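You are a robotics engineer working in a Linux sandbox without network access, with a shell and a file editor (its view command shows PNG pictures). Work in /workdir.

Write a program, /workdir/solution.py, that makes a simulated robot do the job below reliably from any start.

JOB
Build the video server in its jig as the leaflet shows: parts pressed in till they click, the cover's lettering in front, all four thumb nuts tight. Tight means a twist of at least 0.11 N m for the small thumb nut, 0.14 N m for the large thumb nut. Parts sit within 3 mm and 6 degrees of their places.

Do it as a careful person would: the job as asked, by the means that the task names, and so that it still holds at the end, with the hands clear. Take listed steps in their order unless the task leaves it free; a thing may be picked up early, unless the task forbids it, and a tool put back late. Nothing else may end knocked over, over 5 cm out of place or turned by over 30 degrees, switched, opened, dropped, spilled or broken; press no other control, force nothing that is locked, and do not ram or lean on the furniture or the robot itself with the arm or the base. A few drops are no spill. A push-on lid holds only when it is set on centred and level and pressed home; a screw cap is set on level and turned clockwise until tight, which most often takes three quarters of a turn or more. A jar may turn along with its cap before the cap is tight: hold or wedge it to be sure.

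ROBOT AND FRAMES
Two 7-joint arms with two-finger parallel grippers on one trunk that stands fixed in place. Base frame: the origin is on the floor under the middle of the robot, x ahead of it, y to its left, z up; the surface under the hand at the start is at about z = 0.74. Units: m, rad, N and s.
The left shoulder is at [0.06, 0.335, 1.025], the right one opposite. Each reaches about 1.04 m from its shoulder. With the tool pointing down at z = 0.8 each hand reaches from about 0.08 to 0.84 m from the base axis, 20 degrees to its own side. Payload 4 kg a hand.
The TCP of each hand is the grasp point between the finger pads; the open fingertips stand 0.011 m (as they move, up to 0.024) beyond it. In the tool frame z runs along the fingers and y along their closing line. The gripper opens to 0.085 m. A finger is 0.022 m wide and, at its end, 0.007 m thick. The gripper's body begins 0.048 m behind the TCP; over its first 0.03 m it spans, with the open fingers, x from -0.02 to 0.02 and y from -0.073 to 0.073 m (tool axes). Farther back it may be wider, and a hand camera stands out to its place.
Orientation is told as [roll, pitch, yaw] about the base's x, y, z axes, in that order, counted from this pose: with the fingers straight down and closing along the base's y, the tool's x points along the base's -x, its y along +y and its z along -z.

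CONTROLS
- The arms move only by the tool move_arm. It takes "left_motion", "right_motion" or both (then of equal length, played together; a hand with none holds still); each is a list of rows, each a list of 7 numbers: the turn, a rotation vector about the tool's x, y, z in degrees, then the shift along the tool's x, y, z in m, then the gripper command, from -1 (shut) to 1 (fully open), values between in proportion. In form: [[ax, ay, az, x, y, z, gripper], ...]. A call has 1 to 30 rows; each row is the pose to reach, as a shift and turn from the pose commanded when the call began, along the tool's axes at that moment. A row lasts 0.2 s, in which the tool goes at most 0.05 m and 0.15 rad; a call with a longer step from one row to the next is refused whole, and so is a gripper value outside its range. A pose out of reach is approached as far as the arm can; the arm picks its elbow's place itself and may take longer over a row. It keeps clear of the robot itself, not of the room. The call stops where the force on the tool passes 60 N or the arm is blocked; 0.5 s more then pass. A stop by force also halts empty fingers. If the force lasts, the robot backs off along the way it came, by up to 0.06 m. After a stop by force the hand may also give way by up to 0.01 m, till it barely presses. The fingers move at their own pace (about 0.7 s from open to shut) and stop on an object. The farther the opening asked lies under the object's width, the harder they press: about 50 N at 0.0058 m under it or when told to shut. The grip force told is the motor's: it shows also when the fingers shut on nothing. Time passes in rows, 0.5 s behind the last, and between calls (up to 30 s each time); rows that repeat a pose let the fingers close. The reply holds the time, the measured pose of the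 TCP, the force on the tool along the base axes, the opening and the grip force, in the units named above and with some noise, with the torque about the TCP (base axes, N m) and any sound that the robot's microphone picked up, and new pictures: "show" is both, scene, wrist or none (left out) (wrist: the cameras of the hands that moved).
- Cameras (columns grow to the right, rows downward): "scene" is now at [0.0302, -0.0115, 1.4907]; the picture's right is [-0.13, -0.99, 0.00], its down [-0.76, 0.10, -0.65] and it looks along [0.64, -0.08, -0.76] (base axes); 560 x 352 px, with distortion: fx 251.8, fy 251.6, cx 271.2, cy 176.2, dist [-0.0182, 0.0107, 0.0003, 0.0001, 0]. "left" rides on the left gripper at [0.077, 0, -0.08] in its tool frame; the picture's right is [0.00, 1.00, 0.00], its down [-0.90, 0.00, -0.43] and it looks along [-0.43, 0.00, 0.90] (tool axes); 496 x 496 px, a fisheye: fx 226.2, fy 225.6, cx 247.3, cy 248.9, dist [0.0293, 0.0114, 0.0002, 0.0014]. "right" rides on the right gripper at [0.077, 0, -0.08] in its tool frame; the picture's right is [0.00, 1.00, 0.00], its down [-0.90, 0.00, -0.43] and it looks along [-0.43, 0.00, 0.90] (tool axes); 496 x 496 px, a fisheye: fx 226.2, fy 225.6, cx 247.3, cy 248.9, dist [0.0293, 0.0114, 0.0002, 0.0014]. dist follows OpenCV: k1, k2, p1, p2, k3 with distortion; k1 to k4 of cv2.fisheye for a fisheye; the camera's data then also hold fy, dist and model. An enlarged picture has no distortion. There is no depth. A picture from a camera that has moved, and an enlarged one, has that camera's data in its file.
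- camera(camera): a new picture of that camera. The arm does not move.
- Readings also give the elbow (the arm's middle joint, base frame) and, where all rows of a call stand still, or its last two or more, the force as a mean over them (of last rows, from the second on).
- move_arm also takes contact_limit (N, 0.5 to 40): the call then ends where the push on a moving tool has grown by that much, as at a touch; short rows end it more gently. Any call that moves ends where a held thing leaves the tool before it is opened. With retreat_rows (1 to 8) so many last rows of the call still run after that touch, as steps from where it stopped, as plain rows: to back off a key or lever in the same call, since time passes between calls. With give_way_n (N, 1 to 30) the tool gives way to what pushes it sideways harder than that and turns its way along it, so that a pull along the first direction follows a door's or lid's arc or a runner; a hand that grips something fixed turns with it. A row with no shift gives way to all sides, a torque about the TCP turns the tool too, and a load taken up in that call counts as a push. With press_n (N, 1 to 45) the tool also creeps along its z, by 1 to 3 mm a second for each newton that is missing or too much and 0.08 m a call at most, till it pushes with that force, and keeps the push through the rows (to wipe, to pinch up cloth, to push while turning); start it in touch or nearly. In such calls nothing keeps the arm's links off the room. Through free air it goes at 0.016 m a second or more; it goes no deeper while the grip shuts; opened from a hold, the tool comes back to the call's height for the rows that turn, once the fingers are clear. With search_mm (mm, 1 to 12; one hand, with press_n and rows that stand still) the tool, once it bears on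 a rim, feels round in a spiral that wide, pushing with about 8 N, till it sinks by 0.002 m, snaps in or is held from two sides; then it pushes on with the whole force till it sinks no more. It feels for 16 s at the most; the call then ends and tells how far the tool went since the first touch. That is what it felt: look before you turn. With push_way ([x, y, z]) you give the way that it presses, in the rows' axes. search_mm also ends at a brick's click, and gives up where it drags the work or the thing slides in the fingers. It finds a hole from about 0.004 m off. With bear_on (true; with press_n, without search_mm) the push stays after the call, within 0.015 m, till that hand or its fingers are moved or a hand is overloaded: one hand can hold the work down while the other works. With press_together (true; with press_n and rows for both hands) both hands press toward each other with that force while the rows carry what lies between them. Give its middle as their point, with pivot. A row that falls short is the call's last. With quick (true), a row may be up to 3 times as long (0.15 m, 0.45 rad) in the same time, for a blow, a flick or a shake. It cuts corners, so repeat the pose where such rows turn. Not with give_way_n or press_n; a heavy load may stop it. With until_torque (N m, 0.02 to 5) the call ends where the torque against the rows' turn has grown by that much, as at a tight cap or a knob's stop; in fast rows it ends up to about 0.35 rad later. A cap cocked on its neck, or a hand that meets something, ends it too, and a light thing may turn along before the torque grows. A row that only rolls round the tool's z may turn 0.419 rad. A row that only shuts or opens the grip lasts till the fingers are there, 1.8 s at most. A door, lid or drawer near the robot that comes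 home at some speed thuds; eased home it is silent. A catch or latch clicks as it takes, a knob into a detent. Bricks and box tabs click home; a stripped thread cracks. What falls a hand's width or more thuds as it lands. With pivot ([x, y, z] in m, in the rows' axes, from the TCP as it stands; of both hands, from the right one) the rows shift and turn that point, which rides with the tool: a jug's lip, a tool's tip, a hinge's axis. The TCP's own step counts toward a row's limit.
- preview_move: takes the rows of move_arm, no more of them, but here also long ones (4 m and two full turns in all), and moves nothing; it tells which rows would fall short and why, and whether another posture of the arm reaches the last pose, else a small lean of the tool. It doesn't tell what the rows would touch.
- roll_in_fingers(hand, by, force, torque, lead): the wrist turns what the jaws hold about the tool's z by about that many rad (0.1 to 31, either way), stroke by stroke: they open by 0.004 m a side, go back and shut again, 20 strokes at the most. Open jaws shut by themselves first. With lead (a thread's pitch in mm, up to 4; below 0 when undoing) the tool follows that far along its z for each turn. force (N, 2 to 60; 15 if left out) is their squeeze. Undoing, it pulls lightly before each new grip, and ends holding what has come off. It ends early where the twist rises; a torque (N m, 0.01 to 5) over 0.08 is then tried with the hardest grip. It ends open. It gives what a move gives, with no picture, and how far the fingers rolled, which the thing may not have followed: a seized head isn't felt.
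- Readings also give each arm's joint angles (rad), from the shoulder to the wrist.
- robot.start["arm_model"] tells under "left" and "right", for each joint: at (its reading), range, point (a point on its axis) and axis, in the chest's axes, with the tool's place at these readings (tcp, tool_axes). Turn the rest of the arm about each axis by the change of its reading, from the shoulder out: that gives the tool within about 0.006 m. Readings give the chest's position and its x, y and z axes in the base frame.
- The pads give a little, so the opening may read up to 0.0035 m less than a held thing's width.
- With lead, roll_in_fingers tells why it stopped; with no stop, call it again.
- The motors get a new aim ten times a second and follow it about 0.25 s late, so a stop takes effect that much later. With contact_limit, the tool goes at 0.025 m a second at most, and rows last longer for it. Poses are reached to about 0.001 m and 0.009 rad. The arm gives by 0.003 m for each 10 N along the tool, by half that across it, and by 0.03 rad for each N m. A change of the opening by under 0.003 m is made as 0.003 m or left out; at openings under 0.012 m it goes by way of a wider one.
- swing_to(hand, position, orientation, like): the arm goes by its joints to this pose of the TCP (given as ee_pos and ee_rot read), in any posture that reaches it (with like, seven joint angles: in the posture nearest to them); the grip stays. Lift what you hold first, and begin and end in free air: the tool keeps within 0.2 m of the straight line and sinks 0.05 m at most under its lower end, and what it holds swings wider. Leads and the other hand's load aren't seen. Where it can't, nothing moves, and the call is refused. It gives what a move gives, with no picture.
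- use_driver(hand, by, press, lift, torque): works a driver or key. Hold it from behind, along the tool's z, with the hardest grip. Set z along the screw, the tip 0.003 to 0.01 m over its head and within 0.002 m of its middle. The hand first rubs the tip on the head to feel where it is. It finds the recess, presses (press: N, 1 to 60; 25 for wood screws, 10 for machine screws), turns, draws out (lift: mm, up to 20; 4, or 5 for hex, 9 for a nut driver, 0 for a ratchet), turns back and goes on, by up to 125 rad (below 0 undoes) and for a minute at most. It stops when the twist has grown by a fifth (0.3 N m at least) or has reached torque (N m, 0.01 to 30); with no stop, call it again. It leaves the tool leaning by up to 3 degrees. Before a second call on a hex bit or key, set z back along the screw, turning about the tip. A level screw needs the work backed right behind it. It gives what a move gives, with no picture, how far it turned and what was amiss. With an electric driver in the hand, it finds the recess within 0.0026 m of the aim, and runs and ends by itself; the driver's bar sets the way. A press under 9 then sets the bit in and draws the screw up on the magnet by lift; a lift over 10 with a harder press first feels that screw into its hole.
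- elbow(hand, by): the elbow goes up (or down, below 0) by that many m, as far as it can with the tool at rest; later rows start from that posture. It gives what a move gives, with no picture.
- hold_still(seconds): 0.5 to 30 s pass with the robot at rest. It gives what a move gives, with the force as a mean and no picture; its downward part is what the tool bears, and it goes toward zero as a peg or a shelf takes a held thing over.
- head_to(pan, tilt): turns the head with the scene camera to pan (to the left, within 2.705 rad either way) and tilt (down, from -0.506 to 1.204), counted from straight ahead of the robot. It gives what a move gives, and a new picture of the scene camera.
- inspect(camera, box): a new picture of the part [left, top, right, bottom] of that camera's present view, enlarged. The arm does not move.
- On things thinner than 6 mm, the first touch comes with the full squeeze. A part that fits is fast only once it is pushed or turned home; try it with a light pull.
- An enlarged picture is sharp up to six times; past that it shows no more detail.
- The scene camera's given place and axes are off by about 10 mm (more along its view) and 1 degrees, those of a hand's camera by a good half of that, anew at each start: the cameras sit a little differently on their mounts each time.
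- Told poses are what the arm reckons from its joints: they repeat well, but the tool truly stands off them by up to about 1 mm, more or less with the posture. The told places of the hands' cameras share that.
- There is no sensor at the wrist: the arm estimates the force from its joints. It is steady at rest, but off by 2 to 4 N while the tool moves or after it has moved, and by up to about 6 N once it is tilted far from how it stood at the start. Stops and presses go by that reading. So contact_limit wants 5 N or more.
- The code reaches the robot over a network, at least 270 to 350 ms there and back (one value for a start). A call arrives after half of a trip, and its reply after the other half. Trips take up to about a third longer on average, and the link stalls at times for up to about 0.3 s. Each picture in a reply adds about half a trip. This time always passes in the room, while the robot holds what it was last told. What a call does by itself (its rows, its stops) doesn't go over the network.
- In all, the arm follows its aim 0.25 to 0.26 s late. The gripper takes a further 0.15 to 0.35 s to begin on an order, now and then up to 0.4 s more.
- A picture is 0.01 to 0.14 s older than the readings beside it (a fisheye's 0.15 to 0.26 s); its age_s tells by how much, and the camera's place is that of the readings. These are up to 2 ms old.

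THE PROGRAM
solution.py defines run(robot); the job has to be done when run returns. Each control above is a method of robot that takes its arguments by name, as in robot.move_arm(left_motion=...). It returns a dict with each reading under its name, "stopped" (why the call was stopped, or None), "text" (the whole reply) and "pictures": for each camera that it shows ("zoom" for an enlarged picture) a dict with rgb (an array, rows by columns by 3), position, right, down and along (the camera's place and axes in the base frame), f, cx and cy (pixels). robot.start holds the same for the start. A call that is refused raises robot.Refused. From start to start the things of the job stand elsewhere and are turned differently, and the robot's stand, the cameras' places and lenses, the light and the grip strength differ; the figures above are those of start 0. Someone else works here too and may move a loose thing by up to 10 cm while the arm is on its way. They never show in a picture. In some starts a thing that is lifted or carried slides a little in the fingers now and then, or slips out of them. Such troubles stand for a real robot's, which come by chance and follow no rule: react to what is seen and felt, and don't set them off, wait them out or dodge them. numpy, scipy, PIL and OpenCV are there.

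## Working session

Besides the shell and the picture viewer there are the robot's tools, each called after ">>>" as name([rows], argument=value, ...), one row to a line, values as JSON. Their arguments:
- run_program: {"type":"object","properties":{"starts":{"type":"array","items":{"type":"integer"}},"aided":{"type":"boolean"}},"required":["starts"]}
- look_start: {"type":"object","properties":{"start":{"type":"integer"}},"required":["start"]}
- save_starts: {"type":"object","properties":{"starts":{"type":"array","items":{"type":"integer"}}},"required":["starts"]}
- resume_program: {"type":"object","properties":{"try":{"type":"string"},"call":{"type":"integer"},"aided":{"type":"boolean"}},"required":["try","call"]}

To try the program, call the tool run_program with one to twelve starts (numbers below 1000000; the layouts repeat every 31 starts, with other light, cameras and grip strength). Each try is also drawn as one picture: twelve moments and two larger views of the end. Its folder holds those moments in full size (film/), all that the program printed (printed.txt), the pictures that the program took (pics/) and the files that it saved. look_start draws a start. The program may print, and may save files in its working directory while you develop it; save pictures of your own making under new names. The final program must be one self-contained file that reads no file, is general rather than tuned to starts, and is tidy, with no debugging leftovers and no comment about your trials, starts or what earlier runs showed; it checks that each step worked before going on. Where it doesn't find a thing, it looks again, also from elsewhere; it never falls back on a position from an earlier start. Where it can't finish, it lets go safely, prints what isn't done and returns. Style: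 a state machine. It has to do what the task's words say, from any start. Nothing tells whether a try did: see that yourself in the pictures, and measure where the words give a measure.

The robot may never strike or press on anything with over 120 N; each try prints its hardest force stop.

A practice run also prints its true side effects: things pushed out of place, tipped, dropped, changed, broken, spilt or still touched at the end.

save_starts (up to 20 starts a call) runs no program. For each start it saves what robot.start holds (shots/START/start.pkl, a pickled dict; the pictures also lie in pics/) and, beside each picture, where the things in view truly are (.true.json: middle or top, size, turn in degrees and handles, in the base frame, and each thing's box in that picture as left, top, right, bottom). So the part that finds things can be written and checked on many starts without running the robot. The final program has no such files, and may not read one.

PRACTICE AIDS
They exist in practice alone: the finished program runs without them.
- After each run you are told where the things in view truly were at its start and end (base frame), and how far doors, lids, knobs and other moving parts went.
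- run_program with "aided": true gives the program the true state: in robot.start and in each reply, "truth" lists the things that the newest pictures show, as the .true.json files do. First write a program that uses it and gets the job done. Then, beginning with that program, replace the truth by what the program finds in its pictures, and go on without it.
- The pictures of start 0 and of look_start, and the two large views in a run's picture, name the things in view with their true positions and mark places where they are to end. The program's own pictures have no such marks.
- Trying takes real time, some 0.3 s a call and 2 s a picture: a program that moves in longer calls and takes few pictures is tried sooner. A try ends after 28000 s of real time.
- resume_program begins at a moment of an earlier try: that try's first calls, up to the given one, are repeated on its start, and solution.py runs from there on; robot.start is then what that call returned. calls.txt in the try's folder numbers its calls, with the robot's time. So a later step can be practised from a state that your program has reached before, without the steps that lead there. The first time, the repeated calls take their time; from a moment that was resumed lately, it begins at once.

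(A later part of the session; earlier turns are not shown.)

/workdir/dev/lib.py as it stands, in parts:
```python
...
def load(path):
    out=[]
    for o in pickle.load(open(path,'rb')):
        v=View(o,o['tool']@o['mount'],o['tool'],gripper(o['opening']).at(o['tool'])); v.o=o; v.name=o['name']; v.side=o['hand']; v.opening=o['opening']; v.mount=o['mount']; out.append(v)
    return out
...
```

```bash
cd /workdir && cat src/l_plan.py src/n_setup.py
```

```text
# ---------------------------------------------------------------- choosing grasps

PAD_HALF_WIDTH = 11 * MM
SKEWS = np.array([0, 0.07, -0.07, 0.14, -0.14])
SPARE_SPOTS = [(x, y) for x in (-190, -140, -30, 10, 70, 120) for y in range(-300, 301, 50)]


class Grasps:
    """The ways to hold one kind of part: poses of the tool in the part's frame, with their widths and costs.

    Each can be picked with the tool a little askew, at a higher cost: the part then turns into the shutting pads.
    A card held edgewise can swing in the fingers, so that it is better carried that way than pressed in."""

    def __init__(self, kind):
        turned = kind.alike(np.eye(4))[:max(1, kind.turns // 2)]
        found = [(T @ tool @ side, width, bite, cost, block.half.min() < 0.9 * MM) for axis, block in kind.grips
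                 for tool, width, bite, cost in self._on(kind, axis, block.centre[0], block.half[0])
                 for T in (turned if axis < 2 else turned[:1]) for side in (spin(0), spin(math.pi))]
        self.tools, self.widths, bites, costs, self.edgewise = (np.array(column) for column in zip(*found))
        tips = np.array([pose(UP * tip_depth(width)) for width in self.widths])
        self.picks = np.array([self.tools @ tips @ spin(skew, ON_X) @ inverse(tips) for skew in SKEWS])
        skews = np.abs(SKEWS)[:, None]
        bites = np.maximum(bites - skews * self.widths / 2, 0.1 * MM)
        self.costs = costs + 3 * MM / bites + 20 * skews

    @staticmethod
    def _on(kind, axis, centre, half):
        """The cost grows as the patch under the pads gets smaller, or farther from their middle or the part's."""
        closing, width = np.eye(3)[axis], 2 * half[axis]
        others = [k for k in range(3) if k != axis]
        face = np.zeros((900, 3))
        face[:, others] = pixel_grid(-half[others], half[others], 30)
        jaws = gripper(width + 6 * MM)
        for angle in np.radians(np.arange(0, 360, 7.5)):
            z = turn(closing * angle) @ np.eye(3)[others[1]]
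            x = np.cross(closing, z)
            along, across = face @ z, face @ x
            step = max(4 * MM, across.max() / 5)
            count = np.clip(round(across.max() / step), 2, 4)
            for slide in np.arange(-count, count + 1) * step:
                under = np.abs(across - slide) < PAD_HALF_WIDTH
                for bite in np.array([2.3, 3.5, 5, 7, 9, 13, 20]) * MM:
                    depth = along[under].min() + bite
                    patch = face[under & (along < depth)]
                    tool = pose(centre + slide * x + (depth - tip_depth(width)) * z, np.c_[x, closing, z])
                    spread, aside = np.linalg.norm(patch.std(0)) + 1e-6, (patch.mean(0) @ x - slide) / PAD_HALF_WIDTH
                    lever = np.linalg.norm((centre + patch.mean(0) - kind.middle)[:2])
                    if bite < np.ptp(along) + 4 * MM and jaws.at(tool).clearance(kind.solid, 2 * MM) > MM:
                        yield tool, width, bite, 2 * MM / spread + aside ** 2 + lever / 0.04


class Move:
    """One part's way from where it lies to a target, in one hand. The pick is the tool's pose in the part's frame."""

    def __init__(self, hand, pick, in_hand, width, target):
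        self.hand, self.pick, self.in_hand, self.width, self.target = hand, pick, in_hand, width, target
        self.share, self.setbacks = 0.0, 0


class Target:
    """A pose for a part, in the server or set aside, and from how high above it the part comes straight down."""

    def __init__(self, T, rise, aside=False, cost=0.0, coaxial=False):
        self.pose, self.rise, self.aside, self.cost, self.coaxial = T, rise, aside, cost, coaxial


def strain(hand, tools, rise, easy_tilt):
    """The cost of reaching each of these poses and the one above it."""
    tilt = np.arccos(np.clip(-tools[:, 2, 2], -1, 1))
    cost = np.full(len(tools), np.inf)
    usable = tilt < 1.35 * easy_tilt
    above = tools[usable].copy()
    above[:, 2, 3] += rise
    margin = np.minimum(hand.kinematics.margin(tools[usable]), hand.kinematics.margin(above))
    cost[usable] = np.where(margin > 0, 0.5 * (1 - margin) ** 2 + (tilt[usable] / easy_tilt) ** 2, np.inf)
    return cost


def hidden_share(eye, points, scene):
    return (scene.cast(eye, unit(points - eye))[0] < np.linalg.norm(points - eye, axis=1) - 0.015).mean()


def flips(T):
    """How many quarter turns a part at this pose is from standing upright."""
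    return round(math.acos(np.clip(T[2, 2], -1, 1)) / (math.pi / 2))


def places_aside(kind, source, kit, scene):
    """Three lists of targets on free ground near by: nearer to upright, on another side, and lying as before."""
    spots = []
    for x, y in SPARE_SPOTS:
        place = apply(kit, np.array([x, y, 0]) * MM)
        ground = ground_under(scene, place, kind.radius + 15 * MM)[:, 2]
        if np.ptp(ground) < MM and abs(ground[0] - place[2]) < 10 * MM:
            spots.append((np.linalg.norm(place - source[:3, 3]), np.r_[place[:2], ground[0]]))
    lists = [], [], []
    for up in np.r_[kind.rests, -kind.rests[kind.rests[:, 2] == 0]]:
        lies = [laid(kind, up, yaw) for yaw in np.arange(12) * math.pi / 6]
        gain = flips(source) - flips(lies[0])
        if gain >= 0:
            lists[0 if gain else 1 + int(up @ source[2, :3] > 0.7)].extend(
                Target(pose(place) @ T, 25 * MM, True, distance)
                for distance, place in sorted(spots, key=lambda spot: spot[0])[:3] for T in lies)
    return lists


def free_turn(hand, nut, kind, scene):
    """A long clockwise stroke on a nut at this pose, with a deep bite if there is room: first pose and angle."""
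    width, step = 2 * kind.grips[0][1].half[0, 1], 0.05
    jaws = gripper(width) + gripper(width + 7 * MM)
    for bite in (7.5 * MM, 3.9 * MM):
        above = pose(nut[:3, 3] + UP * (kind.size[2] - bite + tip_depth(width)), TOOL_DOWN)
        tools = np.array([above @ spin(angle) for angle in np.arange(0, 4 * math.pi, step)])
        (length, last), run = (0, 0), 0
        for index, margin in enumerate(hand.kinematics.margin(tools)):
            run = run + 1 if margin > 0.3 and jaws.at(tools[index]).clearance(scene, 3 * MM) > 0.3 * MM else 0
            length, last = max((length, last), (run, index))
        angle = min(4.9, (length - 5) * step)
        if angle > 1.5:
            break
    return tools[last] @ spin(-((length - 1) * step + angle) / 2), angle


def thumb_pose(hand, part, scene):
    """Where the shut fingertips bear on the middle of a part, their seam across its length; or None."""
    middle = part.centre()
    top = np.r_[middle[:2], ground_under(part.solid(), middle, 2 * MM)[:, 2].max() + tip_depth(0)]
    length = part.pose[:3, part.kind.size[:2].argmax()]
    tools = np.array([pose(top, tool_rotation(yaw)) for yaw in np.arange(24) * math.pi / 12])
    rooms = np.array([gripper(0.0).at(shifted(tool, -4 * MM * UP)).clearance(scene, 8 * MM) for tool in tools])
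    costs = (strain(hand, tools, 0.02, 1.0) + np.abs(tools[:, :3, 0] @ length) + 3 * MM / np.maximum(rooms, 1e-6)
             + 0.05 * np.abs(hand.kinematics.joints(tools)[2][:, 1] - hand.reading('joint angles')[6]))
    return tools[costs.argmin()] if costs.min() < 5 else None


def tightness(tool, width, play, most_lift, scene):
    """The cost of little room round the jaws. The fingertips may graze the ground, or let a part go a little above it."""
    jaws = gripper(width) + gripper(width + 2 * play)
    for lift in np.arange(0, most_lift + MM, 2 * MM):
        room = jaws.at(shifted(tool, lift * UP)).clearance(scene, 8 * MM)
        if room > 1.2 * MM:
            return 1.2 * MM / room + 0.8 * math.sqrt(lift / (2 * MM))
        if room + most_lift - lift < 1.2 * MM:
            break
    return np.inf


def plan_move(hands, grasps, source, targets, scene, limit, failures=()):
    """The cheapest Move under the limit that is in reach and clear of the scene at both ends, or None.

    It costs more to pick in a way that has failed before."""
    options, picks, picking = [], source @ grasps.picks, {}
    for hand in hands:
        picking[hand] = grasps.costs + [strain(hand, skewed, 12 * MM, 0.8) for skewed in picks]
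        for failed_hand, failed_pick in failures:
            picking[hand] += (failed_hand is hand) * ((picks[0, :, :3, :3] * failed_pick[:3, :3]).sum((1, 2)) > 2.7)
        usable = np.nonzero(picking[hand].min(0) < limit)[0]
        tools, easiest = grasps.tools[usable], picking[hand][:, usable].min(0)
        for target in targets:
            placing = strain(hand, target.pose @ tools, target.rise, 0.95 if target.aside else 0.45)
            placing += grasps.edgewise[usable] * (1 if target.aside else 7.5)
            placing += target.cost + 0.03 * gap(source, target.pose)[1]
            if target.coaxial:
                placing[(tools[:, 2, 2] > -0.9999) | (np.abs(tools[:, :2, 3]).max(1) > 0.1 * MM)] = np.inf
            options += [(*entry, hand, target) for entry in zip(easiest + placing, placing, usable) if entry[0] < limit]

    @functools.lru_cache(None)
    def best_pick(hand, index):
        """The whole cost of picking with this grasp, and the skew at which it is least."""
        best = np.inf, 0
        for skew, cost in enumerate(picking[hand][:, index]):
            if cost < min(limit, best[0]):
                best = min(best, (cost + tightness(picks[skew, index], grasps.widths[index], 4 * MM, 2 * MM, scene), skew))
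        if best[0] == np.inf:
            return best
        eye = apply(picks[best[1], index], hand.mount[:3, 3]) + 0.025 * UP
        return best[0] + 0.6 * hidden_share(eye, source[None, :3, 3] + 0.01 * UP, scene), best[1]

    best, least = None, limit
    for bound, placing, index, hand, target in sorted(options, key=lambda option: option[0]):
        if bound + 0.3 >= least:
            break
        tool, width, (cost, skew) = grasps.tools[index], grasps.widths[index], best_pick(hand, index)
        if cost + placing < least:
            cost += placing + tightness(target.pose @ tool, width, 3 * MM, 6 * MM * target.aside, scene)
            if cost < least:
                best, least = Move(hand, grasps.picks[skew, index], inverse(tool), width, target), cost
    note('cost', least)
    return best


# ---------------------------------------------------------------- finding the kit and tuning the cameras

TABLE_LEVEL = 0.74


def find_kit(picture):
    """Roughly where the chassis stands, from the blue mat in a picture of the scene camera; or None."""
    view, cell = View(picture, camera_pose(picture)), 4 * MM
    mat_size = 2 * MAT.half[0]
    xs, ys = np.arange(0.15, 1.2, cell), np.arange(-0.9, 0.9, cell)
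    ground = np.stack(np.meshgrid(xs, ys, [TABLE_LEVEL + mat_size[2]]), -1)[:, :, 0]
    pixels = view.project(ground)
    tones, seen = tone(sample(view.smooth(0.5), pixels)), view.holds(pixels)
    tones -= np.median(tones[seen], 0)
    blue = seen & (np.abs(tones - [-0.1, -0.42, -0.01]) < [0.6, 0.2, 0.06]).all(-1)
    blue = cv2.morphologyEx(np.uint8(blue), cv2.MORPH_OPEN, np.ones((3, 3), np.uint8))
    _, labels = cv2.connectedComponents(cv2.dilate(blue, np.ones((9, 9), np.uint8)))
    if not blue.any():
        return None
    points = ground[(labels == np.bincount(labels[blue > 0]).argmax()) & (blue > 0)]
    centre, size, angle = cv2.minAreaRect(np.float32(points[:, :2]))
    if np.abs(np.sort(size) - mat_size[:2]).max() > 0.05:
        return None
    yaw = wrap(2 * math.radians(angle + 90 * (size[0] > size[1]))) / 2
    return pose([*centre, ground[0, 0, 2]]) @ spin(yaw) @ pose(-MAT.centre[0] * [1, 1, 0])


def tuning_poses(hand, kit):
    """Six poses from which the hand's camera sees the chassis, turned and leaning differently."""
    side, outward = hand.kinematics.side, unit((kit[:3, 3] - hand.kinematics.shoulder) * [1, 1, 0])
    for yaw, lean in ((1.57, 0.4), (0, 0.4), (0, 0), (1.57, 0), (3.14, 0), (-1.57, 0)):
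        rotation = tool_rotation(math.atan2(outward[1], outward[0]) + side * (yaw + 0.3), np.cross(outward, UP) * lean)
        yield pose(kit[:3, 3] - rotation @ (hand.mount[:3, 3] + (0.25 + 0.1 * lean) * SIGHT), rotation)


def tune(views, told_mount, kit, level=None):
    """Where the camera truly sits on its hand, where the chassis stands, and the share of its edges met."""
    mount = told_mount
    for span in (0.04, 0.008, 0.003):
        sights, shares = [], []
        for view in views:
            view.pose = view.told = view.tool @ mount
            ground = (MAT + TABLE).at(kit)
            T = snap([Evidence(view, ground + view.hand)], CHASSIS.solid, kit, span, 1.6 * span,
                     3 * MM if span > 0.01 else 2 * MM)[1]
            share, T = fit([view], CHASSIS.solid, T, ground, min(0.008, 0.6 * span),
                           (0.005, 0.005, 0.03, 0.02, 0.02, 0.03))
            sights.append((view.tool, inverse(view.told) @ T))
            shares.append(share)

        def misfits(x, start=kit):
            camera, T = told_mount @ nudged(np.eye(4), x[:6]), nudged(start, x[6:])
            rows = [offset(inverse(tool @ camera) @ T, seen) / [3e-4, 3e-4, 6e-4, 0.003, 0.003, 0.002]
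                    for tool, seen in sights]
            touched = 0.0 if level is None else (T[2, 3] - level) / 1e-4
            return np.concatenate(rows + [x[:6] / [0.008, 0.008, 0.008, 0.012, 0.012, 0.012], T[2, :2] / 0.002,
                                          [touched]])

        x = least_squares(misfits, np.zeros(12), loss='soft_l1', f_scale=2, x_scale=1e-3).x
        mount, kit = told_mount @ nudged(np.eye(4), x[:6]), nudged(kit, x[6:])
    return mount, kit, float(np.median(shares))
```

```bash
cd /workdir && cat src/f_find.py
```

```text
# ---------------------------------------------------------------- finding models by their colours

# For each paint, ranges of tone: mean and spread of log brightness, of red against blue, and of green.
TONES = dict(
    mat=[(5.02, -0.21, 0.02, 0.21, 0.05, 0.02), (4.6, -0.15, 0.02, 0.3, 0.07, 0.025)],
    table=[(5.19, 0.19, 0.03, 0.21, 0.05, 0.02), (4.8, 0.24, 0.04, 0.3, 0.07, 0.025)],
    green=[(4.72, -0.06, 0.30, 0.30, 0.07, 0.11), (4.43, -0.17, 0.56, 0.25, 0.08, 0.09),
           (4.1, -0.18, 0.36, 0.25, 0.08, 0.09)],
    black=[(3.7, -0.02, 0.01, 0.45, 0.12, 0.04), (4.45, 0.03, 0.0, 0.3, 0.06, 0.025)],
    hole=[(4.2, 0.01, 0.0, 0.8, 0.10, 0.03)],
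    cream=[(5.09, 0.10, 0.02, 0.35, 0.06, 0.02)],
    white=[(5.2, 0.05, 0.03, 0.5, 0.07, 0.04)],
    brass=[(5.63, 0.03, 0.03, 0.2, 0.11, 0.04), (5.46, 0.55, 0.19, 0.19, 0.22, 0.05),
           (4.7, 0.85, 0.17, 0.48, 0.18, 0.04)],
    yellow=[(4.68, 1.0, 0.23, 0.37, 0.17, 0.06), (5.14, 0.79, 0.18, 0.2, 0.14, 0.04)],
    blue=[(4.65, -0.52, -0.09, 0.3, 0.14, 0.025), (5.06, -0.27, -0.05, 0.16, 0.06, 0.02)],
    teal=[(4.4, -0.3, 0.11, 0.4, 0.11, 0.04), (4.06, -0.49, 0.19, 0.38, 0.08, 0.05)],
    label=[(4.1, -0.19, 0.19, 0.35, 0.08, 0.06)],
    steel=[(4.62, 0.0, 0.02, 0.35, 0.13, 0.025), (5.42, 0.01, 0.0, 0.31, 0.06, 0.02)])
PAINTS = list(TONES)
MARGIN = 200


def tone(rgb):
    red, green, blue = np.moveaxis(rgb, -1, 0)
    light = (red + green + blue) / 3 + 15
    return np.stack([np.log(light), (red - blue) / light, (green - (red + blue) / 2) / light], -1)


def likelihood(tones, paint):
    """Log likelihood of these tones for a paint, against tones of any sort."""
    ranges = [-0.5 * np.square((tones - t[:3]) / t[3:]).sum(-1) - np.log(np.prod(t[3:]) / 0.03)
              for t in np.float32(TONES[paint])]
    return np.max(ranges, 0)


def pixel_grid(low, high, count):
    us, vs = (np.linspace(a, b, 2 * count + 1)[1::2] for a, b in zip(low, high))
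    return np.stack(np.meshgrid(us, vs), -1).reshape(-1, 2)


def paints_seen(view, solid, count=62):
    """The paint that the solid shows at each cell of a coarse grid over the view."""
    piece = solid.cast(view.pose[:3, 3], view.rays(pixel_grid((0, 0), view.size, count)))[1]
    return np.where(piece < 0, 'none', solid.paint[piece]).reshape(count, count)


def colour_cast(view, seen, ground):
    """The factors that give the mat or the table its usual colour, in a view that shows mostly it there."""
    coarse = cv2.resize(view.rgb, seen.shape, interpolation=cv2.INTER_AREA)
    return np.array(COLOURS[ground]) / (np.median(coarse[seen == ground], 0) + 1)


def balanced(view, seen):
    """The picture at half size, in a light that gives mat and table their usual colours. Glare stays white."""
    coarse = cv2.resize(view.rgb, seen.shape, interpolation=cv2.INTER_AREA) * view.cast + 1
    ratios = []
    for ground in ('mat', 'table'):
        usual = np.array(COLOURS[ground], float)
        alike = (np.abs(tone(coarse) - tone(usual))[..., 1:] < (0.14, 0.06)).all(-1)
        ratios += list(usual / coarse[alike & (seen == ground)])
    gain = view.cast * (np.median(ratios, 0) if len(ratios) > 60 else 1.0)
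    image = cv2.resize(view.rgb, None, fx=0.5, fy=0.5, interpolation=cv2.INTER_AREA)
    return np.float32(np.minimum(image * gain, 255 * gain.min()))


class Evidence:
    """For each paint, how much better it explains each pixel of a view than the known things do."""

    def __init__(self, view, known):
        self.view, self.known, self._edges = view, known, {}
        seen = paints_seen(view, known)
        tones = tone(balanced(view, seen))
        maps = np.stack([likelihood(tones, paint) for paint in PAINTS])

        def region(paint):
            wide = cv2.dilate(np.uint8(seen == paint), np.ones((3, 3), np.uint8))
            return cv2.resize(wide, tones.shape[1::-1], interpolation=cv2.INTER_NEAREST) > 0

        explained = np.maximum(np.max([maps[PAINTS.index(paint)] for paint in ('mat', 'table')], 0) - 3, -1.0)
        for paint in set(seen.ravel()):
            shown = {'plain': 'steel'}.get(paint, paint)
            if shown in PAINTS:
                explained = np.where(region(paint), np.maximum(explained, maps[PAINTS.index(shown)]), explained)
        self.blind = region('hand') | region('print')
        self.maps = np.tanh((maps - explained) / 3) * ~self.blind

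    def novelty(self):
        """For eight directions: 0 at the edges of the known things, on the hand and on the leaflet, else 1."""
        outline = Outline(self.view, self.known, np.eye(4), spacing=3.0)
        marks = np.zeros((8, *self.view.size), np.uint8)
        u, v = np.round(outline.pixels.T).astype(int)
        for aside in (-1, 0, 1):
            marks[(direction_bins(outline) + aside) % 8, v, u] = 1
        blind = cv2.resize(np.uint8(self.blind), self.view.size, interpolation=cv2.INTER_NEAREST)
        return np.stack([1 - (cv2.dilate(mark, np.ones((5, 5), np.uint8)) | blind) for mark in marks])

    def edges(self, slack):
        """For eight directions, by how many percent a new edge within slack pixels is plainer than is usual there.

        A blank margin takes whatever falls outside the picture."""
        if slack not in self._edges:
            kernel = np.ones((2 * slack + 1,) * 2, np.uint8)
            maps = [cv2.dilate(plain, kernel) for plain in edge_maps(self.view) * self.novelty]
            maps = [100 * (near - 0.7 * cv2.blur(near, (31 + 4 * slack,) * 2)) for near in maps]
            self._edges[slack] = np.pad(np.int8(maps), ((0, 0), (0, MARGIN), (0, MARGIN)))
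        return self._edges[slack]

    def of(self, solid):
        return self.maps[[PAINTS.index(paint) for paint in set(solid.paint) & set(PAINTS)]].max(0)

    def score(self, solid, shifts, rim):
        """Summed evidence for the solid at each of these shifts, and the area that it rests on."""
        view, eye = self.view, self.view.pose[:3, 3]
        outline = view.project(solid.corners())
        border = 0.12 * np.ptp(outline, axis=0).mean()
        low, high = outline.min(0) - border, outline.max(0) + border
        rays = view.rays(pixel_grid(low, high, 20))
        depth, piece, _ = solid.cast(eye, rays)
        inside = piece >= 0
        if not inside.any():
            return np.zeros(len(shifts)), 0.0
        around = (cv2.dilate(np.uint8(inside).reshape(20, 20), np.ones((5, 5), np.uint8)).ravel() > 0) & ~inside
        depth[around] = depth[inside].mean()
        used = inside | around
        paints = np.array([PAINTS.index({'plain': 'steel'}.get(paint, paint)) for paint in solid.paint])
        pixels = view.project(eye + rays[used] * depth[used, None] + shifts[:, None])
        u, v = np.moveaxis(np.clip(pixels, 0, view.size - 1).astype(int) // 2, -1, 0)
        values = np.where(inside[used], self.maps[paints[piece[used]], v, u], rim[v, u]) * view.holds(pixels)
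        area = np.prod(high - low) / 400 * (depth[inside].mean() / view.f) ** 2
        return values.sum(1) * area, inside.sum() * area


def scan(evidences, solid, guesses, span, step):
    """Slides each guess over its level. Returns (summed evidence, mean evidence, pose), the best first."""
    shifts = lattice([span, span, 0], step)
    rims = [-0.5 * np.maximum(evidence.of(solid), 0) for evidence in evidences]
    results = []
    for T in guesses:
        totals, areas = zip(*(evidence.score(solid.at(T), shifts, rim) for evidence, rim in zip(evidences, rims)))
        total = np.sum(totals, 0)
        results.append((total.max(), total.max() / (sum(areas) + 1e-9), shifted(T, shifts[total.argmax()])))
    return sorted(results, key=lambda result: -result[0])


@functools.lru_cache(4)
def edge_maps(view):
    """For eight directions, how plain an edge of that direction is at each pixel."""
    image = view.smooth(1.0)
    across, down = (cv2.Sobel(image, cv2.CV_32F, *order, scale=0.25) for order in ((1, 0), (0, 1)))
    xx, xy, yy = (across * across).sum(2), (across * down).sum(2), (down * down).sum(2)
    power = (xx + yy) / (image.mean(2) + 25) ** 2
    strength, angle = power / (power + 0.12 ** 2), np.arctan2(2 * xy, xx - yy)
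    return np.stack([strength * np.maximum(np.cos(angle - k * math.pi / 4), 0) ** 2 for k in range(8)])


def direction_bins(outline):
    return np.round(np.arctan2(*outline.across.T[::-1]) * 8 / math.pi).astype(int) % 8


def lattice(reaches, step):
    """Points a step apart that fill a box of these half sizes."""
    axes = [np.arange(-round(reach / step), round(reach / step) + 1) * step for reach in reaches]
    return np.stack(np.meshgrid(*axes), -1).reshape(-1, 3)


def snap(evidences, solid, T, span, swing, step=2 * MM, tilt=0.0):
    """Slides and turns the solid till its edges meet the most edges of the pictures: over its level, or with
    tilt in all ways. Returns the length that they meet there less what they miss, in radii, and that pose."""
    corners = solid.at(T).corners()
    middle = (corners.min(0) + corners.max(0)) / 2
    radius = np.linalg.norm(corners - middle, axis=1).max()
    shifts, turns = lattice([span, span, span * (tilt > 0)], step), turn(lattice([tilt, tilt, swing], step / radius))
    totals = np.zeros((len(turns), len(shifts)))
    for evidence in evidences:
        view = evidence.view
        outline = Outline(view, solid, T, evidence.known, 8.0)
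        if len(outline):
            pixel = np.linalg.norm(middle - view.pose[:3, 3]) / view.f
            maps = evidence.edges(max(1, round(0.5 * step / pixel)))
            every = slice(None, None, 1 + len(outline) // 150)
            points, stride = apply(T, outline.points[every]), np.array([1, maps.shape[2]])
            slides = np.clip(view.project(points + shifts[:, None]) - view.project(points), -MARGIN / 2, MARGIN / 2)
            slides = np.int32(np.round(slides) @ stride + direction_bins(outline)[every] * maps[0].size)
            turned = view.project((points - middle) @ turns.transpose(0, 2, 1) + middle)
            cells = np.int32(np.round(np.clip(turned, -MARGIN / 2, view.size + MARGIN / 2 - 2)) @ stride)
            met = np.array([maps.take(slides + cell).mean(1) for cell in cells]) / 100
            totals += (met - 0.12) * len(outline) * 8.0 * pixel / radius / len(evidences)
    best_turn, best_shift = np.unravel_index(totals.argmax(), totals.shape)
    return totals.max(), pose(middle + shifts[best_shift], turns[best_turn]) @ pose(-middle) @ T


# How far a thing may be from where it is expected: spreads of its shifts and of its turns.
LEVEL = (0.005, 0.005, 0.001, 0.005, 0.005, 0.1)
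LOOSE = (0.005, 0.005, 0.005, 0.2, 0.2, 0.1)
LYING = (0.002, 0.002, 0.0004, 0.005, 0.005, 0.03)
HELD = (0.001, 0.0004, 0.0005, 0.004, 0.01, 0.004)
SLID = (0.003, 0.0004, 0.003, 0.004, 0.1, 0.004)
GUIDED = (0.001, 0.001, 0.003, 0.02, 0.02, 0.02)
IN_JIG = (0.001, 0.001, 1e-5, 1e-4, 1e-4, 0.005)


def fit(views, solid, T, others, reach, spreads, pivot=None):
    """How large a share of the solid's edges the views show, and its pose near T at which they do.

    The spreads tell how far it may shift along and turn about the pivot's axes. Each camera has play along its
    line of sight, so that a thing which looks a little too large is not taken to be nearer."""
    corners = solid.at(T).corners()
    if pivot is None:
        pivot = pose(corners.mean(0))

    def placed(x):
        return pivot @ nudged(np.eye(4), x[:6]) @ inverse(pivot) @ T

    def term(index, view):
        sight = pivot[:3, 3] - view.told[:3, 3]
        axes = turn(swing_between(UP, unit(sight)))
        across = 0.3 * MM if len(views) > 1 else 0.01 * MM
        along = np.linalg.norm(sight) * 0.5 * MM / min(0.1, np.ptp(corners, axis=0).max())
        play = axes * [across, across, along]
        return (view, solid, others + view.hand,
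                lambda x: (shifted(view.told, play @ x[6 + 3 * index:9 + 3 * index]), placed(x)))

    x, share = adjust([term(*pair) for pair in enumerate(views)], [*spreads] + [1.0] * 3 * len(views), reach)
    for view in views:
        view.pose = view.told
    return share, placed(x)


def ground_under(known, place, radius):
    """Points of the highest known surfaces round this place."""
    eye = np.array([place[0], place[1], 5.0])
    rays = unit(np.c_[pixel_grid(eye[:2] - radius, eye[:2] + radius, 15), np.full(225, place[2])] - eye)
    return eye + rays * np.minimum(known.cast(eye, rays)[0], 5.0)[:, None]


def supports(known, kind, place):
    """Frames on which a part may lie at this place: level ones, and a sloping one where the ground has a step."""
    level = np.r_[place[:2], ground_under(known, place, 0.3 * kind.size[:2].min())[:, 2].max()]
    ground = ground_under(known, place, 0.7 * kind.radius) - level
    ground = ground[np.abs(ground[:, 2]) < 15 * MM]
    if len(ground) < 20 or np.ptp(ground[:, 2]) < 2 * MM:
        return [pose(level)]
    *slope, height = np.linalg.lstsq(np.c_[ground[:, :2], np.ones(len(ground))], ground[:, 2], rcond=None)[0]
    normal = unit(np.r_[np.negative(slope), 1.0])
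    usual = np.median(ground[:, 2])
    return ([pose(level)] + [pose(level + UP * usual)] * int(abs(usual) > 3 * MM)
            + [pose(level + UP * (height + 2 * MM), turn(swing_between(UP, normal)))])


def laid(kind, up, yaw):
    """The pose of a part that lies on the origin with one of its own directions up."""
    rotation = turn(UP * yaw) @ turn(swing_between(up, UP))
    middle, lowest = rotation @ kind.middle, (kind.solid.corners() @ rotation[2]).min()
    return pose(-np.array([middle[0], middle[1], lowest]), rotation)


def seeds(evidences, kind, count, by_edges):
    """Places where the pictures show the most of the part's colours, or of edges, that nothing known explains."""
    peaks = []
    for evidence in evidences:
        view, eye = evidence.view, evidence.view.pose[:3, 3]
        reach = evidence.known.cast(eye, view.pose[None, :3, 2])[0][0]
        width = max(1.5, 0.2 * kind.radius * view.f / reach)
        shown = np.maximum(evidence.of(kind.solid[:1]), 0) + 0.3 * np.maximum(evidence.of(kind.solid), 0)
        if by_edges:
            shown = np.maximum(evidence.edges(2).max(0) / 100, 0)[:2 * len(shown):2, :2 * len(shown):2]
        blurred = cv2.GaussianBlur(shown, (0, 0), width)
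        tops = (blurred == cv2.dilate(blurred, np.ones((int(3 * width) | 1,) * 2, np.uint8))) & (blurred > 0.04)
        for v, u in zip(*np.nonzero(tops)):
            ray = view.rays([[2 * u + 0.5, 2 * v + 0.5]])
            depth = evidence.known.cast(eye, ray)[0][0]
            if depth < 1:
                peaks.append((blurred[v, u], eye + ray[0] * (depth + 0.5 * kind.size[2] / ray[0, 2])))
    places = []
    for _, place in sorted(peaks, key=lambda peak: -peak[0]):
        if all(np.linalg.norm((place - other)[:2]) > 0.7 * kind.radius for other in places):
            places.append(place)
    return places[:count]


class Finder:
    """Finds a part of one kind in some views. Each find is (merit, share of edges met, pose)."""

    def __init__(self, views, kind, known, twins):
        self.evidences = [Evidence(view, known + view.hand) for view in views]
        self.kind, self.known, self.twins = kind, known, twins
        self.step, self.finds = 0.06 * kind.radius, []

    def find(self, expected, thorough):
        """All finds, the best first. A thorough search goes on by edges and tilts unless the best is plain."""
        self.by_colours()
        for T in expected:
            self.measure(T, LEVEL)
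        if thorough and not (self.finds and self.finds[0][0] > 0.85 and self.finds[0][1] > 0.7):
            self.by_edges()
            for T in self.distinct(self.finds, 3) + expected:
                self.tumble(T)
            for T in self.distinct(self.finds, 1):
                self.tumble(T)
        if self.finds and UPSIDE_DOWN in map(tuple, self.kind.rests):
            middle = pose(self.kind.middle)
            self.measure(self.finds[0][2] @ middle @ spin(math.pi, ON_X) @ inverse(middle), LOOSE)
        return self.finds

    def facing(self, place):
        """The evidence of the views that show this place best."""
        near = [e for e in self.evidences if e.view.holds(e.view.project(place), -self.kind.radius * e.view.f)]
        return sorted(near, key=lambda e: np.linalg.norm(e.view.project(place) - e.view.size / 2))[:3]

    def near(self, T):
        return self.facing(apply(T, self.kind.middle))

    def rating(self, edges, T):
        colours = scan(self.near(T), self.kind.solid, [T], 0, MM)[0][1] if self.near(T) else -1.0
        return 0.2 * math.asinh(edges) + 0.3 * colours + 0.4 * self.kind.habit(T)

    def distinct(self, rated, count):
        """The best rated poses that differ from each other."""
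        poses = []
        for *_, T in sorted(rated, key=lambda entry: -entry[0]):
            if all(np.greater(self.kind.apart(T, U), (3 * self.step, 0.2)).any() for U in poses[:count]):
                poses.append(T)
        return poses[:count]

    def ways_to_lie(self, place, step):
        """For each way in which the part may lie at this place, its poses at all turns."""
        kind = self.kind
        return [[ground @ laid(kind, up, yaw) for yaw in np.arange(0, 2 * math.pi / (kind.turns if up[2] else 1), step)]
                for ground in supports(self.known, kind, place) for up in kind.rests]

    def measure(self, T, spreads):
        kind, near, loose = self.kind, self.near(T), spreads is LOOSE
        if near:
            share, T = fit([e.view for e in near], kind.solid, T, self.known, (4 if loose else 2.5) * MM, spreads)
            if all(kind.apart(T, twin)[0] > 0.7 * kind.size.min() for twin in self.twins):
                merit = 0.5 * share + self.rating(snap(near, kind.solid, T, 0, 0, MM)[0], T) - 0.04 * loose
                self.finds = sorted(self.finds + [(merit, share, T)], key=lambda find: -find[0])

    def measure_best(self, snapped, count):
        for T in self.distinct([(self.rating(edges, T), T) for edges, T in snapped], count):
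            self.measure(T, LEVEL if np.abs(self.kind.rests @ T[2, :3]).max() > 0.9999 else LOOSE)

    def by_colours(self):
        kind, guesses = self.kind, []
        for place in filter(self.facing, seeds(self.evidences, kind, 6, by_edges=False)):
            near = self.facing(place)
            for lies in self.ways_to_lie(place, np.clip(8 * MM / kind.radius, 0.1, 0.35)):
                chosen = []
                for total, _, T in scan(near, kind.solid, lies, 0.6 * kind.radius, 0.1 * kind.radius):
                    if len(chosen) < (4 if kind.turns == 1 else 2) and all(kind.apart(T, U)[1] > 0.6 for U in chosen):
                        chosen.append(T)
                        guesses.append((total / len(near) * (1 + 5 * kind.habit(T)), T))
        span, step = max(4 * MM, 0.25 * kind.radius), np.clip(kind.radius / 25, MM, 2 * MM)
        self.measure_best([snap(self.near(T), kind.solid, T, span, 0.15, step)
                           for _, T in sorted(guesses, key=lambda guess: -guess[0])[:14]], 4)

    def by_edges(self):
        kind = self.kind
        places = seeds(self.evidences, kind, 2, by_edges=False) + seeds(self.evidences, kind, 4, by_edges=True)
        self.measure_best([snap(self.facing(place), kind.solid, T, 0.7 * kind.radius, 0.25, self.step)
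                           for place in places for lies in self.ways_to_lie(place, 0.52) for T in lies], 5)

    def tumble(self, T):
        self.measure(snap(self.near(T), self.kind.solid, T, 4 * self.step, 0.12, self.step, tilt=0.3)[1], LOOSE)
```

```bash
cd /workdir && cat dev/t.py; echo ------; cat dev/lr; echo ------; cat dev/sub.py; echo -----; cat dev/build.py; echo ----; cat dev/hook.py
```

```text
exec(open('/workdir/dev/lib.py').read())
def j5(K,T):
    span=(T[:3,3]-K.hand*T[:3,2]-K.shoulder); L=min(np.linalg.norm(span),K.upper+K.fore-1e-4); al=unit(span); up=unit(UP-al*al[2]); out=K.side*np.cross(up,al)
    ah=(K.upper**2-K.fore**2+L**2)/(2*L); r=np.sqrt(K.upper**2-ah**2); e=ah*al+r*(np.cos(K.SWIVELS)*up+np.sin(K.SWIVELS)*out); f=unit(L*al-e); h=unit(np.cross(e,f))
    return np.arctan2(h@T[:3,2],np.cross(h,f)@T[:3,2])
np.set_printoptions(precision=1)
for name in sys.argv[1:]:
    D=pickle.load(open(f'/workdir/runs/{name}/dev.pkl','rb')); log=open(f'/workdir/runs/{name}/log.txt').read()
    for key,s in D['states'].items():
        if key[1]!='grip': continue
        J=jobat(D,s); m=J.move; K=m.hand.kinematics; pick=getattr(m,'pick',None); pick=m.tool if pick is None else pick
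        A,B=J.part.pose@pick,m.target.pose@inverse(m.in_hand); tl=[round(float(np.degrees(np.arccos(-T[2,2].clip(-1,1))))) for T in (A,B)]
        if max(tl)<40: continue
        bad=any(f'[{c} ' in l and 'joint 5' in l for l in log.split('\n') if 'joint 5' in l for c in range(key[0],key[0]+12))
        print(name[4:],key[0],J.part.kind.name[:4],m.hand.name[0],tl,'j5',j5(K,A),j5(K,B),'bend',K.joints(A)[1][[0,3]],K.joints(B)[1][[0,3]],'roll',K.joints(A)[2][[0,3]],K.joints(B)[2][[0,3]],'BAD' if bad else '')
------
#!/bin/bash
# lr run fromcall tocall [grep]
awk -v a=$2 -v b=$3 '/^\[/{c=substr($1,2)+0; if(c>=a&&c<=b)print}' /workdir/runs/$1/log.txt | grep -v '# cost\|== \|# find' | grep -E "${4:-.}" | cut -c1-${W:-190} | head -${N:-40}
------
def _path(f):
    return '/workdir/'+(f if '/' in f else f'src/{f}.py')
def sub(f,a,b,n=1):
    f=_path(f); s=open(f).read(); assert a in s,(f,a); open(f,'w').write(s.replace(a,b) if n==0 else s.replace(a,b,n))
def between(f,a,b,new):
    """replace from the start of a up to (not including) b; b=None: to the end"""
    f=_path(f); s=open(f).read(); i=s.index(a); j=len(s) if b is None else s.index(b,i+1); open(f,'w').write(s[:i]+new+s[j:])
-----
"""build.py [--stop expr] [--resume run call state] [--extra file]"""
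import sys,glob,pickle,base64,zlib
a=sys.argv[1:]; src=''.join(open(f).read() for f in sorted(glob.glob('/workdir/src/*.py')))
tail='\nRESUME=None\nSTOP=None\nLIMIT=%s\n'%(a[a.index('--limit')+1] if '--limit' in a else 2500)
if '--stop' in a: tail+='STOP=lambda J,s: '+a[a.index('--stop')+1]+'\n'
if '--resume' in a:
    i=a.index('--resume'); D=pickle.load(open(f'/workdir/runs/{a[i+1]}/dev.pkl','rb')); call=int(a[i+2])
    key=[k for k in D['states'] if k[0]==call and k[1]==a[i+3]][0]
    tail+='RESUME=%r\n'%base64.b64encode(zlib.compress(pickle.dumps(dict(start=D['start'],call=call,state=key[1],snap=D['states'][key]))))
if '--extra' in a: tail+=open(a[a.index('--extra')+1]).read()
open('/workdir/solution.py','w').write(src+open('/workdir/dev/hook.py').read()+tail)
----


# ======== development harness
import pickle, traceback, base64, zlib, time as _time
np.set_printoptions(precision=2, suppress=True, linewidth=250)
class Dev:
    job=None; log=None; calls=0; truth={}; views=[]; states={}; t=0
KINDS={k.name:k for k in PLAINEST_FIRST}
def L(*a):
    Dev.log.write(f'[{Dev.calls} {Dev.t:.0f}s] '+' '.join(str(x) for x in a)+'\n'); Dev.log.flush()
def mmdeg(o): return np.r_[o[:3]*1000,np.degrees(o[3:])]
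def terr(part,T):
    c=apply(T,part.kind.middle); ts=[t for t in Dev.truth.get(part.kind.name,[])]
    if not ts: return ''
    t=min(ts,key=lambda t:np.linalg.norm(c-t['centre']))
    return f"err {(c-t['centre'])*1000} tilt {np.degrees(np.arccos(np.clip(T[2,2],-1,1))):.0f}/{t['tilt']}"
def note(what,*a):
    J=Dev.job
    if what=='recognise':
        part,found=a; L('#',what,part.kind.name,' '.join(f'{m:.2f}/{s:.2f}' for m,s,_ in found[:3]),terr(part,found[0][2]) if found else '')
    elif what=='plan':
        part,m=a
        L('# plan',part.kind.name,*((m.hand.name,'tool',m.pick[:3,3]*1000,'z',m.pick[:3,2],'y',m.pick[:3,1],'w',round(m.width*1000,1),'aside' if m.target.aside else '',(inverse(J.kit)@m.target.pose)[:3,3]*1000,'tilts',[round(float(np.degrees(np.arccos(-(T@m.pick)[2,2].clip(-1,1))))) for T in (part.pose,m.target.pose)]) if m else ('NONE',)))
    elif what in('pregrasp','check'):
        part,share,T,v=a; L('#',what,part.kind.name,round(share,2),mmdeg(offset(T,part.pose)),terr(part,T))
    elif what=='in hand':
        part,share,T,exp=a; o=offset(T,exp); R=J.hand.pose[:3,:3]; L('# in hand',part.kind.name,round(share,2),mmdeg(np.r_[o[:3]@R,o[3:]@R]),terr(part,T))
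    elif what=='server':
        L('# server',round(a[0],2),mmdeg(offset(a[1],J.kit)))
    elif what=='pressed':
        h=a[0]; L('# pressed',a[1],mmdeg(a[2]),'F',h.force,'w',h.opening)
    elif what in('down','searched','rolled'):
        L('#',what,a[0].kind.name,mmdeg(a[1]),'F',J.hand.force,'w',J.hand.opening)
    elif what=='closing':
        if Dev.truth:
            J.robot.camera(camera=J.hand.name)
            t=min(Dev.truth.get(J.part.kind.name,[dict(centre=np.zeros(3),yaw=0)]),key=lambda t:np.linalg.norm(t['centre']-J.part.centre()))
            L('# closing',t['centre'],t['yaw'],J.hand.opening)
    elif what=='turned':
        if PEEK and Dev.calls%3==0: J.robot.camera(camera=J.hand.name)
        t=min(Dev.truth.get(J.part.kind.name,[dict(centre=np.zeros(3),yaw=0)]),key=lambda t:np.linalg.norm(t['centre']-J.part.centre()))
        if PEEK or np.abs(a[0]).max()>1.2: L('# turned',*a,t['centre'],t['yaw'])
    else:
        L('#',what,*[x.kind.name if isinstance(x,Part) else (np.r_[x[:3,3]*1000,np.degrees(turn_of(x))] if isinstance(x,np.ndarray) and x.shape==(4,4) else round(x,4) if isinstance(x,float) else x) for x in a])
class Spy:
    def __init__(self,robot): self._r=robot; self.start=robot.start; self.Refused=robot.Refused
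    def __getattr__(self,name):
        f=getattr(self._r,name)
        def call(**k):
            r=f(**k); Dev.calls+=1; Dev.t=r.get('time_s',Dev.t)
            if Dev.t>LIMIT: raise SystemError('time limit')
            if r.get('truth'):
                by={}
                for t in r['truth']: by.setdefault(t['name'],[]).append(t)
                Dev.truth.update(by)
            opts={a:(np.round(b,2).tolist() if isinstance(b,list) else b) for a,b in k.items() if not a.endswith('_motion') and a not in('box','camera')}
            extra={a:b for a,b in r.items() if a not in self.start and a not in('pictures','truth') and not any(w in a for w in ('mean force','joints allow','times; it','taken','stopped in row','head'))}
            if r.get('stopped') or extra or name=='roll_in_fingers': L('   ',name,opts,(r.get('stopped') or '').replace('the force on the tool changed by as much as was asked','CONTACT').split('; the commanded')[0],extra or '')
            return r
        return call
_look=Hand.look
def look(self,points,border=0.1):
    v=_look(self,points,border); J=Dev.job
    Dev.views.append(dict(call=Dev.calls,state=Dev.state,hand=self.name,jpg=cv2.imencode('.jpg',v.rgb,[cv2.IMWRITE_JPEG_QUALITY,96,cv2.IMWRITE_JPEG_SAMPLING_FACTOR,cv2.IMWRITE_JPEG_SAMPLING_FACTOR_444])[1],f=v.f,cx=v.centre[0],cy=v.centre[1],tool=v.tool,told=v.told,opening=self.opening,cast=self.cast,snap=snapshot(J),truth=dict(Dev.truth)))
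    return v
Hand.look=look
_follow=Hand.follow
def follow(self,path,**k):
    ok=_follow(self,path,**k)
    if not ok and not self.reply['stopped']: L('    short',self.name,mmdeg(offset(self.pose,path[-1])),self.reading('joint angles'),'margin',round(float(self.kinematics.margin(np.array(path)).min()),2))
    return ok
Hand.follow=follow
def snapshot(J):
    m=J.move
    return dict(job={k:v for k,v in J.__dict__.items() if k not in('robot','hands','hand','parts','grasps','part','move','trouble')},hand=J.hands.index(J.hand),part=J.parts.index(J.part) if J.part else None,
        parts=[{k:v for k,v in p.__dict__.items() if k in('pose','seated','fast','worked','setbacks','last_place','vain_presses','drops','failures_')} for p in J.parts],
        hands=[{k:v for k,v in h.__dict__.items() if k in('bias','cast','told_mount','mount','asked','posture')} for h in J.hands],loaded=[h.load is not None for h in J.hands],
        move=m and dict({k:v for k,v in m.__dict__.items() if k not in('hand','target')},hand=J.hands.index(m.hand),target=dict(m.target.__dict__)))
def restore(J,s):
    J.__dict__.update(s['job']); J.part=None if s['part'] is None else J.parts[s['part']]; J.hand=J.hands[s.get('hand',1)]
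    for p,d in zip(J.parts,s['parts']): p.__dict__.update(d)
    if s['move']:
        J.move=Move.__new__(Move); J.move.__dict__.update(s['move']); J.move.hand=J.hands[s['move']['hand']]; J.move.target=Target(None,0); J.move.target.__dict__.update(s['move']['target'])
    for h,d,l in zip(J.hands,s['hands'],s['loaded']): h.__dict__.update(d); h.load=J.part.kind.solid.at(J.move.in_hand) if l and 'hand' in s else None
def run(robot):
    Dev.log=open('log.txt','w'); spy=Spy(robot); t0=_time.process_time(); first=robot.start
    if RESUME:
        R=pickle.loads(zlib.decompress(base64.b64decode(RESUME))); spy.start=R['start']; Dev.calls=R['call']
    else: R=None
    for t in first.get('truth',[]): Dev.truth.setdefault(t['name'],[]).append(t)
    base={k:v for k,v in spy.start.items() if k not in('pictures','truth')}
    base['pictures']={k:dict(v,rgb=np.zeros((v['rgb'].shape[0],1),np.uint8)) for k,v in spy.start['pictures'].items()}
    J=Dev.job=Job(spy); state=J.set_up
    if R:
        restore(J,R['snap']); state=getattr(J,R['state']); r=robot.hold_still(seconds=0.5); Dev.calls+=1
        for h in J.hands: h.reply=r; h.aim=h.pose
    try:
        while state:
            Dev.state=state.__name__; Dev.states[Dev.calls,Dev.state]=pickle.loads(pickle.dumps(snapshot(J)))
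            if STOP and STOP(J,Dev.state): break
            L('==',Dev.state,J.part.kind.name if J.part else '')
            try: state=state()
            except (Trouble,robot.Refused) as t:
                L('!! TROUBLE',t); state=J.after(t,state)
    except Exception:
        L(traceback.format_exc()); print(traceback.format_exc()[-600:])
    print('seated',sum(p.seated for p in J.parts),'calls',Dev.calls,'pics',len(Dev.views),'cpu',round(_time.process_time()-t0))
    pickle.dump(dict(views=Dev.views,states=Dev.states,start=base),open('dev.pkl','wb'))
_send=Hand.send
def send(self,poses,*a,**k):
    _send(self,poses,*a,**k); o=mmdeg(offset(self.pose,poses[-1]))
    if TRACE or (np.linalg.norm(o[:3])>2.2 and not self.reply['stopped'] and 'press_n' not in k): L('    off',self.name,len(poses),o,'F',self.force,'w',self.opening,self.reading('grasp_force'))
Hand.send=send
TRACE=False; PEEK=False
```

```bash
cd /workdir && for k in small large; do echo $k; grep -h "# down $k" runs/03[1789]_start*/log.txt | sed 's/.*nut \[//; s/\].*//' | awk '{print $3}' | sort -n | tr '\n' ' '; echo; done; echo; grep -h -A1 "# down .* nut" runs/03[1789]_start*/log.txt | grep -c search_mm;  grep -h "# searched .* nut" runs/03[1789]_start*/log.txt | cut -c1-120 | head -20
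for r in runs/039_start* runs/038_start*; do echo -n "$r: "; awk '/== survey/{f=1} /== choose/{exit} f&&/# recognise/{print}' $r/log.txt | sed 's/.*recognise //' | awk '{for(i=1;i<=NF;i++) if($i~/^[-0-9.]+\/[0-9.]+$/){printf "%s=%s ", substr($1,1,4), substr($i,1,4); break}}'; echo; done
python -c "
import pickle
D=pickle.load(open('runs/039_start7/dev.pkl','rb')) if 0 else None
s=pickle.load(open(__import__('glob').glob('shots/*/start.pkl')[0],'rb')); print(s['arm_model']['left']['range'])"
```

```text
small
-1.35 -0.76 -0.72 -0.67 -0.66 -0.65 -0.56 -0.56 -0.52 -0.49 -0.48 -0.43 -0.41 -0.38 -0.31 -0.3 -0.3 -0.28 -0.26 -0.18 -0.15 -0.11                                             0.02 0.06 1.38 3.27 3.73 3.89 3.9 4.03 4.18 4.52 4.52 4.56 4.86 5. 9.24 
large
-1.26 -1.15 -0.87 -0.72 -0.7 -0.69 -0.62 -0.61 -0.5 -0.48 -0.45 -0.45 -0.45 -0.44 -0.4 -0.39 -0.37 -0.37 -0.37 -0.35 -0.32 -0.3 -0.28 -0.28 -0.23 -0.21 -0.2 -0.04 0.01 0.08 0.22 0.22 0.47 1.61 1.98 2.34 2.75 3.18 3.52 

14
[608 1536s] # searched large thumb nut [-2.11 -0.15 -0.52  0.26 -2.01  0.39] F [-0.59  0.29  8.14] w 0.0183
[155 435s] # searched small thumb nut [-0.27  0.99 -1.72 -0.72 -1.39  0.14] F [ 0.77  0.64 10.  ] w 0.0147
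[112 262s] # searched small thumb nut [-1.28 -0.61 -0.74  1.23 -1.64 -0.43] F [-0.18 -0.04  7.91] w 0.0148
[164 456s] # searched small thumb nut [-0.09 -0.06 -1.67  0.11  0.28 -0.89] F [ 0.37 -1.13  7.3 ] w 0.0148
[164 460s] # searched small thumb nut [-0.99  0.51 -1.08 -1.04 -1.25 -0.56] F [ 0.46 -1.25  7.21] w 0.0148
[114 266s] # searched small thumb nut [-1.41  0.42 -0.43 -0.51 -1.22 -0.51] F [-0.04 -1.41  7.22] w 0.0157
[114 268s] # searched small thumb nut [ 1.31  0.08  4.26 -0.25 -0.21 -0.62] F [ 0.36 -0.66  7.85] w 0.0148
[124 285s] # searched small thumb nut [-2.91 -0.96  3.04 -0.82 -0.54 -0.33] F [-0.72  1.18  8.81] w 0.0148
[128 304s] # searched small thumb nut [ 0.17  0.89 -1.3  -0.66 -0.57 -1.1 ] F [1.46 1.07 9.63] w 0.0156
[111 268s] # searched small thumb nut [-1.82  0.53 -0.81 -0.7  -1.02  0.05] F [-0.66 -0.57  7.41] w 0.0149
[164 462s] # searched small thumb nut [-0.36  1.   -1.37 -0.83 -1.19 -0.12] F [-0.83 -0.2   7.72] w 0.0161
[113 270s] # searched small thumb nut [-1.5  -1.07 -0.58  0.52 -1.72 -0.47] F [1.25 0.4  7.61] w 0.0148
[163 468s] # searched small thumb nut [-0.09  1.83 -0.6  -1.1  -1.1  -0.87] F [1.56 0.7  5.97] w 0.0155
[898 2293s] # searched large thumb nut [-1.69  0.68 -1.75 -0.71 -0.75  0.64] F [-0.1  -0.03  8.73] w 0.0185
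runs/039_start13: serv=0.74 main=1.19 disk=0.96 smal=0.37 smal=0.37 powe=1.17 netw=1.06 cool=0.91 heat=0.24 memo=0.77 larg=0.44 larg=0.44 smal=1.01 smal=0.80 
runs/039_start14: serv=0.41 main=1.10 disk=1.00 smal=0.20 smal=0.20 powe=1.13 netw=1.06 cool=0.16 heat=1.00 memo=0.72 larg=1.07 larg=1.04 smal=1.08 smal=1.05 
runs/039_start16: serv=0.61 main=1.19 disk=1.04 smal=0.71 smal=0.68 powe=0.46 netw=1.00 cool=1.25 heat=1.19 memo=0.75 larg=0.97 larg=0.95 smal=0.93 smal=0.93 
runs/039_start17: serv=0.74 main=1.17 disk=1.12 smal=0.99 smal=0.86 powe=1.07 netw=1.20 cool=1.15 heat=1.24 memo=0.84 larg=1.06 larg=0.98 smal=1.09 smal=1.06 
runs/039_start18: serv=0.63 main=1.17 disk=1.20 smal=0.96 smal=0.78 powe=1.08 netw=1.14 cool=1.12 heat=1.04 memo=0.71 larg=1.16 larg=1.14 smal=1.08 smal=1.06 
runs/039_start7: serv=0.76 main=1.20 disk=1.03 smal=0.97 smal=0.70 powe=1.12 netw=1.14 cool=1.10 heat=1.22 memo=0.74 larg=1.04 larg=1.03 smal=1.05 smal=0.90 
runs/038_start11: serv=0.78 main=1.20 disk=1.03 smal=0.98 smal=0.68 powe=1.00 netw=1.12 cool=1.26 heat=1.16 memo=0.71 larg=1.09 larg=1.07 smal=1.07 smal=1.06 
runs/038_start3: serv=0.78 main=1.19 disk=0.94 smal=0.96 smal=0.77 powe=0.98 netw=1.16 cool=1.17 heat=1.20 memo=0.64 larg=1.18 larg=1.07 smal=1.11 smal=1.08 
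runs/038_start5: serv=0.77 main=1.15 disk=1.01 smal=1.03 smal=0.82 powe=1.01 netw=1.17 cool=1.23 heat=1.32 memo=0.82 larg=1.15 larg=0.99 smal=1.08 smal=1.02 
runs/038_start6: serv=0.75 main=1.20 disk=1.09 smal=0.98 smal=0.76 powe=1.12 netw=1.02 cool=1.17 heat=1.15 memo=0.80 larg=1.18 larg=1.02 smal=1.05 smal=1.03 
[[-3.05433, 3.05433], [-2.19911, 2.19911], [-3.05433, 3.05433], [0.03491, 2.53073], [-3.05433, 3.05433], [-2.04204, 2.04204], [-3.05433, 3.05433]]
```

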